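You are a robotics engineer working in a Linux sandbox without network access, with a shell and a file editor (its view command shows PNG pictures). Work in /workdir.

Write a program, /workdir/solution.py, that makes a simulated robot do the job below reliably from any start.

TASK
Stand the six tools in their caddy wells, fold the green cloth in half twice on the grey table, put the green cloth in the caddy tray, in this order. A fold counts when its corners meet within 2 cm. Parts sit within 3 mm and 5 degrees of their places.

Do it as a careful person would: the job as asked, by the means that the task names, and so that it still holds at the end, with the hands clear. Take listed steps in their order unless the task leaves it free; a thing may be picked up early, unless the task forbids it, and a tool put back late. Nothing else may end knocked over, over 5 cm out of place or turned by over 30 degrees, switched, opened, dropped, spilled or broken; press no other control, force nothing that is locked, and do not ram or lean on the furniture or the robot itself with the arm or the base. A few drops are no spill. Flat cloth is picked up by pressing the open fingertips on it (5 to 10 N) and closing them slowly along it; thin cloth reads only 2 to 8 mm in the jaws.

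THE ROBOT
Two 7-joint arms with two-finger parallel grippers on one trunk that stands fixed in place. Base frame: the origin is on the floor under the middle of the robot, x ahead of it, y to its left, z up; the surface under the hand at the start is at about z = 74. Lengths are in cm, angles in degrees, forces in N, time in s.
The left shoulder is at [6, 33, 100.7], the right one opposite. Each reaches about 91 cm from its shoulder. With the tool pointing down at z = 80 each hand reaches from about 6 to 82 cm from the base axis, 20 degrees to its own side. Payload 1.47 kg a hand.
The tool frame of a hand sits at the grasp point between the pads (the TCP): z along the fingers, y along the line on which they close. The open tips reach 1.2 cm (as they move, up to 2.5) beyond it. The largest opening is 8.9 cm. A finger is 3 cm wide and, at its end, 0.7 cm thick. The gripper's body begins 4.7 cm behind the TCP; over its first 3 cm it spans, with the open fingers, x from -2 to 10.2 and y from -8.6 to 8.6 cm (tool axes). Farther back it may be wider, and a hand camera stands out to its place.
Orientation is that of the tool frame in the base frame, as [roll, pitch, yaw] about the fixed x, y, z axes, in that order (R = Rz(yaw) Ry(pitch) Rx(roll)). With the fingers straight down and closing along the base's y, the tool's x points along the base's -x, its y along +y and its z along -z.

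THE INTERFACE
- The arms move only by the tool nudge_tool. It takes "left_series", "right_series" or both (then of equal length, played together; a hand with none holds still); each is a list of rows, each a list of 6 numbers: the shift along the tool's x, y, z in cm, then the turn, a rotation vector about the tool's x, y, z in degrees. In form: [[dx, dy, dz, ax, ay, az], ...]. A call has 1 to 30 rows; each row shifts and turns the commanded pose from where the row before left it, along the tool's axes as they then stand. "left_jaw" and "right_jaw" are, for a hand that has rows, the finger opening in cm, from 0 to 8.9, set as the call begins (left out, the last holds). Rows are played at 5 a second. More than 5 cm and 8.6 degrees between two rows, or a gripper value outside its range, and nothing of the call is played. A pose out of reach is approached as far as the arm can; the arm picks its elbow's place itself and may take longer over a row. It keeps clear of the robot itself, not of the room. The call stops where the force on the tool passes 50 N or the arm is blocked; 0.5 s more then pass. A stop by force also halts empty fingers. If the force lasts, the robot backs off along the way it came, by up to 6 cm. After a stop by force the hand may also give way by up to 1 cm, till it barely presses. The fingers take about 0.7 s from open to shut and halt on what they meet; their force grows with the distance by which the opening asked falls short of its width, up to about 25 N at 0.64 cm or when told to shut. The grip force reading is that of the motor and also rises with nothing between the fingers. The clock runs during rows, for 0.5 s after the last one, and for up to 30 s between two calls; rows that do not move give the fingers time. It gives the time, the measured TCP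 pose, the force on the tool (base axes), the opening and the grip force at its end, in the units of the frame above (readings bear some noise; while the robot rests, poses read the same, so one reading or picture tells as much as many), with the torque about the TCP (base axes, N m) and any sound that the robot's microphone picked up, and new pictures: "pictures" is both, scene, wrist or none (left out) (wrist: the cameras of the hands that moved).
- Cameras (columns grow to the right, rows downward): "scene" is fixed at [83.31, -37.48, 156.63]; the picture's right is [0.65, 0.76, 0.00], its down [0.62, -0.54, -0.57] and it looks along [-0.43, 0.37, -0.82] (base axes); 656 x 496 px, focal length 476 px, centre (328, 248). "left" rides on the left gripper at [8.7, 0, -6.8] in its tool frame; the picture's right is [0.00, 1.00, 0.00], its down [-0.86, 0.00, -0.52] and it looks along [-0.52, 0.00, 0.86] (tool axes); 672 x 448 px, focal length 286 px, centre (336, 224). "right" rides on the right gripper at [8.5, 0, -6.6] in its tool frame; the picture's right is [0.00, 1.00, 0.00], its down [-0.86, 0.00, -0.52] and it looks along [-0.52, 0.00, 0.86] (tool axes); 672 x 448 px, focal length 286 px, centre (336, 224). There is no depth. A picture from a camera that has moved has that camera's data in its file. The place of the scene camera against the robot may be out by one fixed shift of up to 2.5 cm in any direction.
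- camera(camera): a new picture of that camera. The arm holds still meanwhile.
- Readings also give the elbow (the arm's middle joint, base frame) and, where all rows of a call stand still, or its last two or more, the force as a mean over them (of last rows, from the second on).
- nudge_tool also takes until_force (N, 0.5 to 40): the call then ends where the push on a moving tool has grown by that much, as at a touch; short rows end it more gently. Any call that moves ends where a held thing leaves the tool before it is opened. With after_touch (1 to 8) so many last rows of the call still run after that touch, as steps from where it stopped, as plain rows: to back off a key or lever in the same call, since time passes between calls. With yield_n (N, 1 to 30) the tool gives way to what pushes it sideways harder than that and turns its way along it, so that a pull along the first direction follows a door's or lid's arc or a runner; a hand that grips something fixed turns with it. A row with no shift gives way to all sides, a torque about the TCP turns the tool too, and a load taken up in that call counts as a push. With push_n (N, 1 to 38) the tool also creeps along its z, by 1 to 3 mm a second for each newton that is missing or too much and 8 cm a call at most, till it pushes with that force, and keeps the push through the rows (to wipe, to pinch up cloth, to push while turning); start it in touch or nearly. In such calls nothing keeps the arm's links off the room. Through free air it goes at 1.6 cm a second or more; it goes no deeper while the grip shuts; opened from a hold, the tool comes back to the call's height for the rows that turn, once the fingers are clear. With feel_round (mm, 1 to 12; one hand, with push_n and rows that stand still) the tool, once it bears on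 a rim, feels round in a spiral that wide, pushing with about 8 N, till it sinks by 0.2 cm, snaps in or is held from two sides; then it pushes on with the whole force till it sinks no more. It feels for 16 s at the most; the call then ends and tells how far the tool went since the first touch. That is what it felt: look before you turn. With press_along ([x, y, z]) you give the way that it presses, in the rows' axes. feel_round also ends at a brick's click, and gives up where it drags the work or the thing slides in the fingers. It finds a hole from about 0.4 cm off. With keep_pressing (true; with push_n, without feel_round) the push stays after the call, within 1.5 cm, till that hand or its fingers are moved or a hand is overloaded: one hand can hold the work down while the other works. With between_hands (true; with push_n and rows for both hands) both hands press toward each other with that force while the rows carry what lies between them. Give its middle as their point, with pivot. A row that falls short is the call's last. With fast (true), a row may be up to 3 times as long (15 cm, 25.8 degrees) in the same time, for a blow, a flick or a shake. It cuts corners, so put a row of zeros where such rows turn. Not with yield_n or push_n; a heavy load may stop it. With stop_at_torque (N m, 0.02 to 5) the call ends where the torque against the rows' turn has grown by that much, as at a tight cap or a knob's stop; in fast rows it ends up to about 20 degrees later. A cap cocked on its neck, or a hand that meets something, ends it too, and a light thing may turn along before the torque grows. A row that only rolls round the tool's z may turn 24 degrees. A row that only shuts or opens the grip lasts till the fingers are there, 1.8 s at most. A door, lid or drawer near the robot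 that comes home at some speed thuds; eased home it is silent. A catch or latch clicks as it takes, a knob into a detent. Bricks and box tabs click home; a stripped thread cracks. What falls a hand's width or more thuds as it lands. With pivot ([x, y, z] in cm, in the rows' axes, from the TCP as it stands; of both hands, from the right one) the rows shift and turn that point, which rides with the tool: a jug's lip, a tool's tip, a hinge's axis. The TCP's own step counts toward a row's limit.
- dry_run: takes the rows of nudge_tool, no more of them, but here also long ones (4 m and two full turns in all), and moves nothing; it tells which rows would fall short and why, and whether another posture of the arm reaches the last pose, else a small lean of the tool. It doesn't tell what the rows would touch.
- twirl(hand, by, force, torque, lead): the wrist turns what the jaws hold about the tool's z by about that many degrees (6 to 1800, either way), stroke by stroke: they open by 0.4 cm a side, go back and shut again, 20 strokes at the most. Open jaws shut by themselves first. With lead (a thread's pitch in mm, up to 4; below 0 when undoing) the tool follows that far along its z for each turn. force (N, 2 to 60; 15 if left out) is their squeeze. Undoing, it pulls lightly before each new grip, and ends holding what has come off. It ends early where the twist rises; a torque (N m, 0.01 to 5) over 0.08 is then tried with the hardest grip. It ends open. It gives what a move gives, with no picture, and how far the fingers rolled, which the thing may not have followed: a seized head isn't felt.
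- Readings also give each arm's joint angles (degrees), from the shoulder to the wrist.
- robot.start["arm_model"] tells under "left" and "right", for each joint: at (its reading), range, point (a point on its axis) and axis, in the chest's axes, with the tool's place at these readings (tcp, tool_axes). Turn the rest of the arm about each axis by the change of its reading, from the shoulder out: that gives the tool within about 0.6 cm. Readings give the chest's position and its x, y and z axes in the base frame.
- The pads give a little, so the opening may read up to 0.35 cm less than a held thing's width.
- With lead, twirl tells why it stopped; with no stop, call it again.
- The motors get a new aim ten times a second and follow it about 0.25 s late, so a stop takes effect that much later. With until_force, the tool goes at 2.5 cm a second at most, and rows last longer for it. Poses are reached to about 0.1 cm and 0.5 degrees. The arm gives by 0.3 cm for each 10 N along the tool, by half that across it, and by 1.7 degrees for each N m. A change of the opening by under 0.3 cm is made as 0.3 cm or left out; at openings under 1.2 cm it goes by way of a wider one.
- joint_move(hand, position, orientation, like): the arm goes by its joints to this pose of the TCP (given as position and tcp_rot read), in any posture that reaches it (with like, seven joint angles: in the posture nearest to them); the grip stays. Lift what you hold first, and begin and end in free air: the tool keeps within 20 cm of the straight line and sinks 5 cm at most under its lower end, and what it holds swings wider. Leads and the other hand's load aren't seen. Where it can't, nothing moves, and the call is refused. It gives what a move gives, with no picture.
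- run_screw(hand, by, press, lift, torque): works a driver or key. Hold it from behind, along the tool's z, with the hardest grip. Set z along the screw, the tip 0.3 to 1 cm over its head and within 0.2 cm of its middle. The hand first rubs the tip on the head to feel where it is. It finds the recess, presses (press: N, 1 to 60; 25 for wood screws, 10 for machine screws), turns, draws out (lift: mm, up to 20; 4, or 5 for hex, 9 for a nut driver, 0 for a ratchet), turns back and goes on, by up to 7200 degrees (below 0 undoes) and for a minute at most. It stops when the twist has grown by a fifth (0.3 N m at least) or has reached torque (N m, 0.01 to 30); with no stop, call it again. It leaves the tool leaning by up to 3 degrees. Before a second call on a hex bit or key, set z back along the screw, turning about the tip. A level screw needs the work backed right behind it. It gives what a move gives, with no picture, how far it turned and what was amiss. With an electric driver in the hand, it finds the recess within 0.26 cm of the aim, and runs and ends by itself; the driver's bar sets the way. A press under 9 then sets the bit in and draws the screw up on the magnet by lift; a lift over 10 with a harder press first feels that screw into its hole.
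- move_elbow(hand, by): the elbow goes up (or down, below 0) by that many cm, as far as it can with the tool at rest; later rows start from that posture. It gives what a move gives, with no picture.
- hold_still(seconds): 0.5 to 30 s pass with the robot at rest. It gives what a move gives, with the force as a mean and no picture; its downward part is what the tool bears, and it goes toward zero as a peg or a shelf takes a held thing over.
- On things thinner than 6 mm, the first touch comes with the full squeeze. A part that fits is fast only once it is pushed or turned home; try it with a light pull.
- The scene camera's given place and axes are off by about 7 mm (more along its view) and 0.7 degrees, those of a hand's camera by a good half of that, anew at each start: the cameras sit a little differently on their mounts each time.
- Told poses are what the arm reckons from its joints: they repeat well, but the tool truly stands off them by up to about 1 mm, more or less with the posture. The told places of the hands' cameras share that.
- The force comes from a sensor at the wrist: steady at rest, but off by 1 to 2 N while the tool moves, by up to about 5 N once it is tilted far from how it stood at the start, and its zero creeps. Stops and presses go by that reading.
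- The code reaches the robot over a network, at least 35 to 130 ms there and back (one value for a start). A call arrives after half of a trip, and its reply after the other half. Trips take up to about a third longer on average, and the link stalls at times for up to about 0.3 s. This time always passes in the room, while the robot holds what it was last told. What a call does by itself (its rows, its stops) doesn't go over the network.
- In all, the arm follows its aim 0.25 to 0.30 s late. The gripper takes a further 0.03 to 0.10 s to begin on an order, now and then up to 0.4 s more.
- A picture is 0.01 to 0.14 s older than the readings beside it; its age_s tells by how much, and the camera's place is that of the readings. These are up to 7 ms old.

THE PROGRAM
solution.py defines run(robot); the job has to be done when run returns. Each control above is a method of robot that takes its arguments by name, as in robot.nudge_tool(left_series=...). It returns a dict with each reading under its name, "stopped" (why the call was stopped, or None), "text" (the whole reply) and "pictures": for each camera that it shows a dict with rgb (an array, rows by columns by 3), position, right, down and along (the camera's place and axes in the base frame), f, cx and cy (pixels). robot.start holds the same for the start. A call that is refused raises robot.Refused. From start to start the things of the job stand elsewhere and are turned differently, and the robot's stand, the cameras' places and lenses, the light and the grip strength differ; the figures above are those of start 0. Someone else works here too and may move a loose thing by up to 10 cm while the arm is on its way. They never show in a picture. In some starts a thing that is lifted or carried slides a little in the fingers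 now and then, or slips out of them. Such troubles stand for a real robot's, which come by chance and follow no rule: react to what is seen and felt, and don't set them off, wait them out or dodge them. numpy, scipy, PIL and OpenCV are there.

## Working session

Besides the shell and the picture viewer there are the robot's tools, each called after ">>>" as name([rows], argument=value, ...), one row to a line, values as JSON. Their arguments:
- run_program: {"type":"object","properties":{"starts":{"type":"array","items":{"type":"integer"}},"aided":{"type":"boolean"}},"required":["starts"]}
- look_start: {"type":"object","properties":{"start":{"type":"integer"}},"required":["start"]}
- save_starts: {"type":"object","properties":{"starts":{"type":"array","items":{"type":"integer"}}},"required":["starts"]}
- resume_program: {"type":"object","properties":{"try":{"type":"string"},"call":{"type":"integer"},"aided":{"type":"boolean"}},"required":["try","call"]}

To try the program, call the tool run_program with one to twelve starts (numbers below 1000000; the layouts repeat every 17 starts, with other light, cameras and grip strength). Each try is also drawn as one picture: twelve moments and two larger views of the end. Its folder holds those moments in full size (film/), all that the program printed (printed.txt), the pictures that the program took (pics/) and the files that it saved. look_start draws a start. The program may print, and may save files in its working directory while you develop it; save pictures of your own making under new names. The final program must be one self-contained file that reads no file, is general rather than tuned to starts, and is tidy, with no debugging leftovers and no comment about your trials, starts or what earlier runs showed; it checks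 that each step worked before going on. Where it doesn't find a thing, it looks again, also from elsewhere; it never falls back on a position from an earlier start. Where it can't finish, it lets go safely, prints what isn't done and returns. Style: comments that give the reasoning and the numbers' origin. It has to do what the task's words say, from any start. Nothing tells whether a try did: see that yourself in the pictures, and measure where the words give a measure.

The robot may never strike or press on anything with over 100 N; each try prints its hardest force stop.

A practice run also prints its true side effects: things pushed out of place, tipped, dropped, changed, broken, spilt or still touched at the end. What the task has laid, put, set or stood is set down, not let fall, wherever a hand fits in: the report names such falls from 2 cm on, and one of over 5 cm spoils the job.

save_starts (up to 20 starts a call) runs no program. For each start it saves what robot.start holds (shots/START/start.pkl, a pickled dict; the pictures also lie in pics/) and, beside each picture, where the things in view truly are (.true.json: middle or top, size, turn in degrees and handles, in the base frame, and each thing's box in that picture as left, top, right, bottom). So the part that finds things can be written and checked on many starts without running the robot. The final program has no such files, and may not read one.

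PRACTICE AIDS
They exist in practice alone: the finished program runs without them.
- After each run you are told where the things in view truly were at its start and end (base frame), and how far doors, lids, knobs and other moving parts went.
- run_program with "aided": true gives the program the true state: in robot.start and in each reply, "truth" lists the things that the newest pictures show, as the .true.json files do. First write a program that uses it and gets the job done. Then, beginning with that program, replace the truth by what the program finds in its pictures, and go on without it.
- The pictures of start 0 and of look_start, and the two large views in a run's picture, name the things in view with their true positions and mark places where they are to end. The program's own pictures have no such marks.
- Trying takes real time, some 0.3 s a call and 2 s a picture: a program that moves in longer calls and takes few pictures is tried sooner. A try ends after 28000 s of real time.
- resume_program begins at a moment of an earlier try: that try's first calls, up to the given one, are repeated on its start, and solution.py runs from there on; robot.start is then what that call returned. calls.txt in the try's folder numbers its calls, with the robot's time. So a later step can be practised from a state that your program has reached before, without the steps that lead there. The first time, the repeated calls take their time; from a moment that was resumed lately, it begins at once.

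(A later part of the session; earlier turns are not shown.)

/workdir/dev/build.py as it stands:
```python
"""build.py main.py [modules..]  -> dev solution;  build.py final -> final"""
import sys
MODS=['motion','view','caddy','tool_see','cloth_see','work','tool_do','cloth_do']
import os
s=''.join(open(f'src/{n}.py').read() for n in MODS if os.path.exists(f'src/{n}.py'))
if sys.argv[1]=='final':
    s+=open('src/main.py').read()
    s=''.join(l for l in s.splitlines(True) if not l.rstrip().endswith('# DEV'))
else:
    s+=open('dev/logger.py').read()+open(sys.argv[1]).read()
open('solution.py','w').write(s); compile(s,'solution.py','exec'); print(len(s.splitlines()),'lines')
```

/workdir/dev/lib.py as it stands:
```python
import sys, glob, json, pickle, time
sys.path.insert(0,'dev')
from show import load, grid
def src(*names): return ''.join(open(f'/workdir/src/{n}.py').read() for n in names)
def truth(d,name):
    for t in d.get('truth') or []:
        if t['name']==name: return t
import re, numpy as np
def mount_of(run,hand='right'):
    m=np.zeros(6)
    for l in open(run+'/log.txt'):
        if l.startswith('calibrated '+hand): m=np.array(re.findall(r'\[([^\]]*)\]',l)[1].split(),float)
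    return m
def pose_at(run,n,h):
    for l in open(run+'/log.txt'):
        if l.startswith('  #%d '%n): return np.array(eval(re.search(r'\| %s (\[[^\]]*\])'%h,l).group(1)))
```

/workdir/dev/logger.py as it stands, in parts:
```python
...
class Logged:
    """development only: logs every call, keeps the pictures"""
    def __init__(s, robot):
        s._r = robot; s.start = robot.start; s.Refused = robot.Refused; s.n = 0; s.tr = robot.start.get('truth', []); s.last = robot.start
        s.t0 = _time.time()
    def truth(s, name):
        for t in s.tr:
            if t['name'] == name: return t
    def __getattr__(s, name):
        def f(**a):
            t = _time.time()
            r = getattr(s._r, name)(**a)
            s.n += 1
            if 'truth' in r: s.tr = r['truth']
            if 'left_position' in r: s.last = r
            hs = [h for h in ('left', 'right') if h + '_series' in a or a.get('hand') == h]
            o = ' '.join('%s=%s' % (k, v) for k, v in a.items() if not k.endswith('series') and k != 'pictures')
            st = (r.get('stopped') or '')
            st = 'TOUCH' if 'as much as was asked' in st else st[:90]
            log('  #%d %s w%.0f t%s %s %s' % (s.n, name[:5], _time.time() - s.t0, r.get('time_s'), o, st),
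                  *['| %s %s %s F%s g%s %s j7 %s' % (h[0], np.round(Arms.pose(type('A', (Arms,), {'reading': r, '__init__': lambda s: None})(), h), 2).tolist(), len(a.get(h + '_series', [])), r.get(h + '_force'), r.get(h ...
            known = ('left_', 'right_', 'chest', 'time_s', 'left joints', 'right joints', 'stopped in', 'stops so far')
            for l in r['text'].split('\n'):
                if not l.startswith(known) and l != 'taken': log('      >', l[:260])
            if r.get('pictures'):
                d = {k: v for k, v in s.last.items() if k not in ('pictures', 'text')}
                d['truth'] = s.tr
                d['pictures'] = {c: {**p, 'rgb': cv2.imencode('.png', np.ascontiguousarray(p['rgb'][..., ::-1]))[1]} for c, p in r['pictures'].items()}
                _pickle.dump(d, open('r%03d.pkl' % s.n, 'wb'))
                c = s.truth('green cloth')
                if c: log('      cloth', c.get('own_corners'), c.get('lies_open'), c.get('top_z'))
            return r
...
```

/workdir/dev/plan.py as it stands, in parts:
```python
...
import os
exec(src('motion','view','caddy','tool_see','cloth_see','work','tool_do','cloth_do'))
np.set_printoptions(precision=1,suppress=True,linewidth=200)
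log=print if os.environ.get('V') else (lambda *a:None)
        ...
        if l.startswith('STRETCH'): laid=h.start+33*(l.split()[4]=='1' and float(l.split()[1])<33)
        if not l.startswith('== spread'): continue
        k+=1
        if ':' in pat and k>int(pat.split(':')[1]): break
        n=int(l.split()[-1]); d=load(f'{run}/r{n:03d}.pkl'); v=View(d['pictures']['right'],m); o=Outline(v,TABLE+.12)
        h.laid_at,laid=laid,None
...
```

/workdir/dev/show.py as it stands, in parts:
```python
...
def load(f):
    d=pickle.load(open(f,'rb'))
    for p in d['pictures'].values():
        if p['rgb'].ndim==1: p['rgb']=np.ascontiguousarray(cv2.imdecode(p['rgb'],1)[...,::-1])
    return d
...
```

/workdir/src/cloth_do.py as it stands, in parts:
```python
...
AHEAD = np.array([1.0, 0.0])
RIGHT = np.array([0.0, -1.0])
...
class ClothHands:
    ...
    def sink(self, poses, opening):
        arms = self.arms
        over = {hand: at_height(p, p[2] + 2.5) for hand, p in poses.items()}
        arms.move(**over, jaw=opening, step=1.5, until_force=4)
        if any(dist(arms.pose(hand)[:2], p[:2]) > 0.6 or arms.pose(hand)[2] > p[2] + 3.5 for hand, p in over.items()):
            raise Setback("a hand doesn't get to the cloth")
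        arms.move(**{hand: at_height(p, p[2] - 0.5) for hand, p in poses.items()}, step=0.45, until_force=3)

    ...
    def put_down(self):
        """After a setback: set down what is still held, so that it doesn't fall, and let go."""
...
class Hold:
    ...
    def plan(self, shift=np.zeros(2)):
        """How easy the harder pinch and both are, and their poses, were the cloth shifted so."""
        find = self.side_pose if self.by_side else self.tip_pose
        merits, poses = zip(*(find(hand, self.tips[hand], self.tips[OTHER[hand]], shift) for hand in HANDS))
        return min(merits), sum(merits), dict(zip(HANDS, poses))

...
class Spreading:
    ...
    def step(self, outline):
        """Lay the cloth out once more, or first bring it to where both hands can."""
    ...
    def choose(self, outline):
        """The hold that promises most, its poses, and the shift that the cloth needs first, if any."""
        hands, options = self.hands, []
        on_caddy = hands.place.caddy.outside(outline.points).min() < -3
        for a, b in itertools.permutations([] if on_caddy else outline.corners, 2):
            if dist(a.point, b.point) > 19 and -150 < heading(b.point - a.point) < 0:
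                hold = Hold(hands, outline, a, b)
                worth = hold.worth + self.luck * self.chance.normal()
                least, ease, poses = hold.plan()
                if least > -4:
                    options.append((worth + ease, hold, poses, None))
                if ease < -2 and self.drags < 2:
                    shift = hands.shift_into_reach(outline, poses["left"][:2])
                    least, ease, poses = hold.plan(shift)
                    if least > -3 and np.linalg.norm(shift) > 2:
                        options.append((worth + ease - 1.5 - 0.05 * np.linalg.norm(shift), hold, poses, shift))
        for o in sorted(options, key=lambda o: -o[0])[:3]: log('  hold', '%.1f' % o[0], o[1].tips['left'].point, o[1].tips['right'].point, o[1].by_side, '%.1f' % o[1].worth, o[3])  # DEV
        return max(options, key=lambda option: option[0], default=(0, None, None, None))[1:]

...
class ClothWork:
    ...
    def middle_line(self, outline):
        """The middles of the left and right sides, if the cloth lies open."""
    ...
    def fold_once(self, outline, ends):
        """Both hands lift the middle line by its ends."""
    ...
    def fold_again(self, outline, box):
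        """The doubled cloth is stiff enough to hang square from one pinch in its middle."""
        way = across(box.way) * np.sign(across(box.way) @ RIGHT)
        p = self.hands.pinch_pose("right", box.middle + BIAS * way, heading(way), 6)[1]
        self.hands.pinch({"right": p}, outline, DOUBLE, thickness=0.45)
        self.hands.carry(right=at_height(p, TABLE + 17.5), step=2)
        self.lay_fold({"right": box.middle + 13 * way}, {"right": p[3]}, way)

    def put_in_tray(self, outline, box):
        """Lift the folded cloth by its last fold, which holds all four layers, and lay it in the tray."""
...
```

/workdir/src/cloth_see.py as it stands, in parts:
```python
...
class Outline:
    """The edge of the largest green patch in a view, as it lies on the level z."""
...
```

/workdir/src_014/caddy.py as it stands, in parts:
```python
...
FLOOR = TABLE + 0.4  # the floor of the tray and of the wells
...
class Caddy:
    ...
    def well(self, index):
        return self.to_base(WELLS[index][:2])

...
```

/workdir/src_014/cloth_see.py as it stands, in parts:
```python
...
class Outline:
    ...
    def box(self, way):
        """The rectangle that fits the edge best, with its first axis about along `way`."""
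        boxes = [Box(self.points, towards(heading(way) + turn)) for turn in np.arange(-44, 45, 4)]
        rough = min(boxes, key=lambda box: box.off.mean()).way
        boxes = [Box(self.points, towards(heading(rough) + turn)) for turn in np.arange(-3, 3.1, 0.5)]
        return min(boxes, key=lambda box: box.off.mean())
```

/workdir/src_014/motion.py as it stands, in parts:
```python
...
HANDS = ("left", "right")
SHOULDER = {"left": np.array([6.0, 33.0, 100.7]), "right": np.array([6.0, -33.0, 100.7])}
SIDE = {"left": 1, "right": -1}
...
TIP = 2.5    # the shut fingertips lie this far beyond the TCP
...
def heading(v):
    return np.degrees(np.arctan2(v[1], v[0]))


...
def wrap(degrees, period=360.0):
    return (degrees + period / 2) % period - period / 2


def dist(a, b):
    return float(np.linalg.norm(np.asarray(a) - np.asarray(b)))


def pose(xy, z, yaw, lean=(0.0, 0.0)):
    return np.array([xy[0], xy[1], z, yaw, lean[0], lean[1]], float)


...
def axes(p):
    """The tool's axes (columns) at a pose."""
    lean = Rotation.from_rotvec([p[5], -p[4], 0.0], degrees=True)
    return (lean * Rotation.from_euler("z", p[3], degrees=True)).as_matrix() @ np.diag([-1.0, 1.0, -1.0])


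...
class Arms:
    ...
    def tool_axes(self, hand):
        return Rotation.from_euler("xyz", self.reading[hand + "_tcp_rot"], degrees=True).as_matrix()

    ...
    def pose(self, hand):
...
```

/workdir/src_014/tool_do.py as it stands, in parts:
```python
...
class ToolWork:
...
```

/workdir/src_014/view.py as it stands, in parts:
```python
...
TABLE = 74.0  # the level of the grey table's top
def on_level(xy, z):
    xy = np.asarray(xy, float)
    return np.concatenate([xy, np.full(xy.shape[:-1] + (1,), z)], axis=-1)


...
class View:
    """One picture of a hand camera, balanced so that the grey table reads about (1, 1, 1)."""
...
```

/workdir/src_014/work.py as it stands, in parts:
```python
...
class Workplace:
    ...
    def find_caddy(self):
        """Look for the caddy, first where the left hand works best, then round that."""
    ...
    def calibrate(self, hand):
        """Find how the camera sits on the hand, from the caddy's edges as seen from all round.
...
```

View /workdir/viz/a.png

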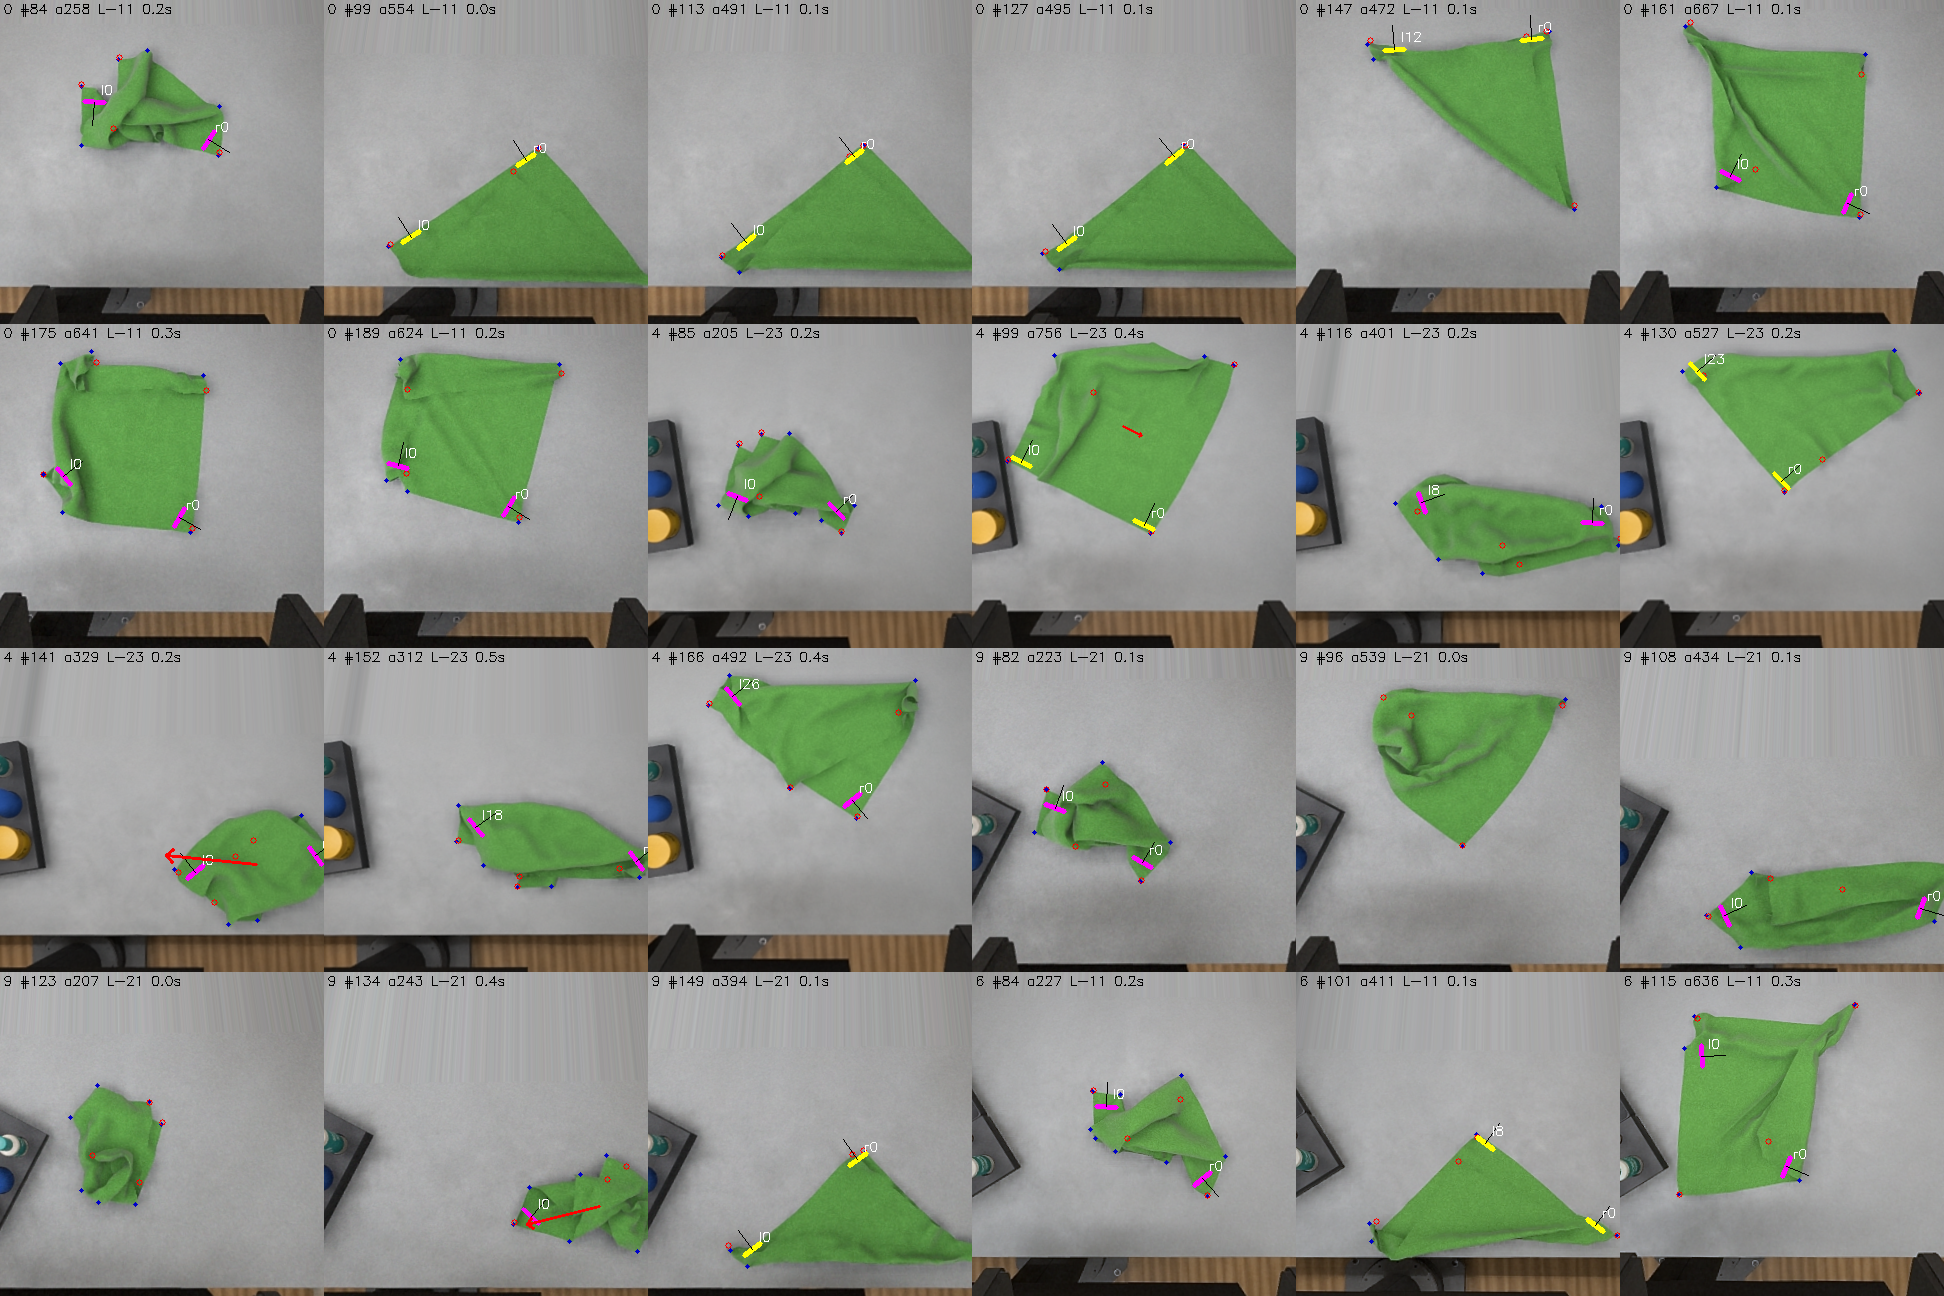

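```bash
cd /workdir && sed -i 's/if dist(a.point, b.point) > 19 and -150 < heading(b.point - a.point) < 0:/if dist(a.point, b.point) > 19 and abs(wrap(heading(b.point - a.point) + 100)) < 100:/' src/cloth_do.py && python3 - <<'E'
s=open('/workdir/src/cloth_do.py').read()
s=s.replace('''                least, ease, poses = hold.plan()
''','''                least, ease, poses = hold.plan()
                log('   p', a.point, b.point, hold.by_side, np.array([hold.worth, least, ease]))  # TMP
''').replace('''                    least, ease, poses = hold.plan(shift)
''','''                    least, ease, poses = hold.plan(shift)
                    log('      s', shift, np.array([least, ease]))  # TMP
''')
open('/workdir/src/cloth_do.py','w').write(s)
E
V=1 python3 dev/plan.py 6 '014_start9:2' | tail -8;  V=1 python3 dev/plan.py 6 014_start6:3 | tail -24; sed -i '/# TMP/d' src/cloth_do.py
```

```text
   p [ 40.2 -20.4] [ 38.6 -43. ] False [ 0.4 -0.2 -0.2]
   p [ 52.  -31.7] [ 32.1 -38. ] False [ 1.1 -1.7 -1.9]
  hold 1.4 [ 47.4 -22.4] [ 32.1 -38. ] False 1.7 None
  hold 0.9 [ 40.2 -20.4] [ 32.1 -38. ] False 1.1 None
  hold 0.4 [ 47.4 -22.4] [ 38.6 -43. ] False 0.6 None
   p [ 37.9 -37.6] [ 62.4 -54.9] True [  3.3 -16.4 -23. ]
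      s [ 3. 12.] [-3.4 -3.4]
2
  hold -1.5 [ 29.1 -12.3] [ 43.9 -30.1] False -1.5 None
  hold -1.7 [ 26.1 -12.6] [ 43.9 -30.1] False -1.2 None
   p [ 63.5 -12.4] [33.9 -9.8] True [ 4.1 -6.  -7.7]
      s [-3.  -1.5] [-1.1 -1.1]
   p [ 63.5 -12.4] [ 36.3 -29.9] False [ 0.9 -1.  -1. ]
   p [ 63.5 -12.4] [ 65.6 -39.1] False [-1.6 -1.2 -1.2]
   p [ 58.2 -10.8] [33.9 -9.8] False [-0.2 -1.5 -1.7]
   p [ 58.2 -10.8] [ 36.3 -29.9] False [ 0. -0. -0.]
   p [ 58.2 -10.8] [ 65.6 -39.1] False [-1.8 -0.  -0. ]
   p [33.9 -9.8] [ 63.5 -12.4] True [ 4.1 -6.  -9. ]
      s [ 0. -3.] [-3.7 -3.7]
   p [33.9 -9.8] [ 58.2 -10.8] False [-0.2 -4.  -4.2]
      s [ 0.  -1.5] [-4.4 -4.6]
   p [33.9 -9.8] [ 36.3 -29.9] False [ 1.  -2.2 -2.2]
      s [ 0.  -1.5] [-0.2 -0.3]
   p [33.9 -9.8] [ 65.6 -39.1] False [-0.9 -0.2 -0.2]
   p [ 36.3 -29.9] [ 65.6 -39.1] False [ 0.3 -5.6 -5.6]
      s [-1.5 -1.5] [-6. -6.]
   p [ 65.6 -39.1] [ 36.3 -29.9] False [  0.3 -42.4 -42.4]
      s [-7.5  0. ] [-18.9 -18.9]
  hold 1.4 [ 63.5 -12.4] [33.9 -9.8] True 4.1 [-3.  -1.5]
  hold -0.0 [ 58.2 -10.8] [ 36.3 -29.9] False 0.0 None
  hold -0.1 [ 63.5 -12.4] [ 36.3 -29.9] False 0.9 None
3
```

```bash
cd /workdir && sed -i 's/if least > -3 and np.linalg.norm(shift) > 2:/if least > -4 and np.linalg.norm(shift) > 2:/' src/cloth_do.py && cat > dev/mock.py <<'E'
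"""kinematic stand-in for the robot: runs the cloth actions on saved outlines to catch coding errors"""
from lib import *
import os
os.chdir('/tmp'); 
exec(src('motion','view','caddy','tool_see','cloth_see','work','tool_do','cloth_do')); exec(open('/workdir/dev/logger.py').read()); os.chdir('/workdir')
log=print if os.environ.get('V') else (lambda *a:None)
DOUBLE=(5,6); BIAS=.2
class Mock:
    Refused=KeyError; n=0
    def __init__(s):
        s.P={'left':pose((34,14),102,90),'right':pose((40,-40),110,-180)}; s.S={h:(p[:3]-TIP*axes(p)[:,2],axes(p)) for h,p in s.P.items()}; s.g={'left':8.9,'right':8.9}; s.yaw={h:p[3] for h,p in s.P.items()}; s.t=0; s.start=s.read()
    def truth(s,n): return None
    def read(s,stopped=None):
        r={'stopped':stopped,'pictures':{}}
        for h,(t,R) in s.S.items():
            tip=t+TIP*R[:,2]; j7=SIDE[h]*(s.yaw[h]-heading(tip[:2]-SHOULDER[h][:2]))-180
            if abs(j7)>172: print('   J7',h,round(j7),tip)
            r.update({h+'_position':t,h+'_tcp_rot':Rotation.from_matrix(R).as_euler('xyz',degrees=True),h+'_finger_gap':s.g[h],h+'_grip_force':20,h+'_force':[0,0,0],h+'_joint angles':[0]*6+[j7]})
        return r
    def nudge_tool(s,**a):
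        hs=[h for h in HANDS if h+'_series' in a]; n=len(a[hs[0]+'_series']); assert all(len(a[h+'_series'])==n for h in hs) and 1<=n<=30
        s.t+=n*.2+.6; json.dumps(a)
        for h in hs:
            if h+'_jaw' in a: s.g[h]=max(a[h+'_jaw'],.7)
        for k in range(n):
            for h in hs:
                row=np.array(a[h+'_series'][k]); assert np.linalg.norm(row[:3])<5 and np.linalg.norm(row[3:])<8.6,row
                t,R=s.S[h]; s.S[h]=(t+R@row[:3],R@Rotation.from_rotvec(row[3:],degrees=True).as_matrix()); s.yaw[h]+=wrap(heading(-s.S[h][1][:2,0])-s.yaw[h])
            if 'until_force' in a and (any(s.S[h][0][2]<TABLE+2.6 for h in hs) or (a['until_force']==1.5 and hs==['right'] and dist(s.S['left'][0],s.S['right'][0])>22 and s.S['right'][0][2]>100)): return s.read('touch')
        return s.read()
def setup(run):
    L=[l for l in open(run+'/log.txt') if l.startswith('calibrated')][-1]
    place=Workplace(Mock()); place.caddy=Caddy(np.array(re.findall(r'\[([^\]]*)\]',L)[0].split(),float)); place.table.near,place.table.left=map(float,L.split()[-2:])
    for t in place.tools: t.foot=on_level(place.caddy.well(t.well),FLOOR)
    return place
Outline.agreement=lambda *a:1
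for run in sorted(glob.glob('runs/'+sys.argv[1])):
    for l in open(run+'/log.txt'):
        if not l.startswith(('== spread','== fold')): continue
        n=int(l.split()[-1]); d=load(f'{run}/r{n:03d}.pkl'); v=View(d['pictures']['right'],mount_of(run)); o=Outline(v,TABLE+.12)
        place=setup(run); place.view=lambda h:v; c=ClothWork(place); c.allowed=3
        try:
            if 'fold1' in l: c.fold_again(o,o.box(-AHEAD)); w='f2'
            elif 'fold2' in l: c.put_in_tray(o,o.box(RIGHT)); w='tray'
            elif (e:=c.middle_line(o)) is not None: c.fold_once(o,e); w='f1'
            else: c.spreading.step(o); w='sp'
        except Setback as s: w='SB '+str(s); c.hands.put_down()
        print(run[5:],n,w,'%.0fs'%place.arms.robot.t,end='; ')
    print()
E
python3 dev/mock.py '014_*'
```

```text
014_start0 84 sp 33s; 014_start0 99 sp 34s; 014_start0 113 sp 34s; 014_start0 127 sp 34s; 014_start0 147 sp 35s; 014_start0 161 sp 34s; 014_start0 175 sp 32s; 014_start0 189 sp 33s; 014_start0 203 sp 32s; 014_start0 217 sp 14s; 014_start0 237 sp 35s; 014_start0 251 sp 34s; 
014_start1 82 sp 33s; 014_start1 102 sp 35s; 014_start1 116 sp 34s; 014_start1 130 sp 34s; 014_start1 143 f2 20s; 014_start1 155 tray 30s; 014_start1 170 tray 29s; 
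014_start11 85 sp 32s; 014_start11 99 sp 34s; 014_start11 102 sp 35s; 014_start11 116 sp 34s; 014_start11 130 sp 34s; 014_start11 143 f2 20s; 014_start11 161 tray 31s; 
014_start13 84 sp 33s; 014_start13 104 sp 34s; 014_start13 118 f1 21s; 014_start13 131 f2 20s; 014_start13 143 tray 31s; 014_start13 158 tray 30s; 014_start13 177 tray 32s; 
014_start2 83 sp 32s; 014_start2 98 sp 34s; 014_start2 112 sp 35s; 014_start2 126 sp 35s; 014_start2 146 sp 35s; 014_start2 160 sp 34s; 014_start2 174 sp 34s; 014_start2 188 sp 34s; 014_start2 202 sp 33s; 014_start2 222 sp 34s; 014_start2 236 sp 34s; 014_start2 250 sp 34s; 
014_start4 85 sp 32s; 014_start4 99 sp 12s; 014_start4 116 sp 32s; 014_start4 130 sp 35s; 014_start4 141 sp 15s; 014_start4 152 sp 32s; 014_start4 166 sp 34s; 014_start4 177 sp 18s; 014_start4 188 sp 19s; 014_start4 199 sp 32s; 014_start4 213 sp 16s; 014_start4 224 sp 15s; 
014_start6 84 sp 33s; 014_start6 101 sp 34s; 014_start6 115 sp 10s; 014_start6 129 f1 21s; 014_start6 142 f2 20s; 014_start6 154 tray 31s; 
014_start9 82 sp 32s; 014_start9 96 sp 15s; 014_start9 108 sp 33s; 014_start9 123 sp 33s; 014_start9 134 sp 14s; 014_start9 149 sp 34s; 014_start9 164 sp 29s; 014_start9 175 sp 13s; 014_start9 186 sp 15s; 014_start9 197 sp 20s; 014_start9 208 sp 18s; 014_start9 219 sp 33s; 
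```

```bash
cd /workdir && cat > dev/m_all.py <<'E'

STEPS = 12
DOUBLE = (5, 6); BIAS = 0.15
def run(robot):
    place = Workplace(Logged(robot))
    place.find_caddy()
    for hand in ("right", "left"):
        place.calibrate(hand)
    ToolWork(place).run()
    log('TOOLS DONE')
    try:
        ClothWork(place).run()
        print('DONE')
    except (Setback, GiveUp) as e:
        print('END', e)
E
python3 dev/build.py dev/m_all.py; cat > dev/sum.sh <<'E'
for d in runs/$1_*; do echo "--- ${d#runs/} $(grep 'work area' $d/log.txt | head -1 | cut -c10-19)"; sed -n '/work area/,$p' $d/log.txt | grep -E '^== (spread|fold|tray)|STRETCH|SETBACK|PINCH|GRIP|   flaw|DRAG|FETCH|  corners' | awk '/spread/{printf "\n a%s#%s ",$3,$4;next} /STRETCH/{printf "(%.0f %s w%s) ",$2,$6,$5;next} /SETBACK/{printf "SB:%s ",substr($0,9,36);next} /PINCH/{if($4<9)printf "%s%s%s%s ",$2,$3,$4,($10>0?"L"$10:"");next} /GRIP/{printf "[%s %s] ",$4,$5;next} /corners/{gsub(/ /,"");c=substr($0,8);next} /==/{gsub(/  +/," ");gsub(/, /,",");printf "\n %s %s ",$0,c;next} {gsub(/  +/," ");printf "%s ",$0}'; echo; done | grep -v '^$' | sed -E 's/([0-9]\.[0-9])[0-9]+ /\1 /g' 
E
```

```text
1765 lines
```

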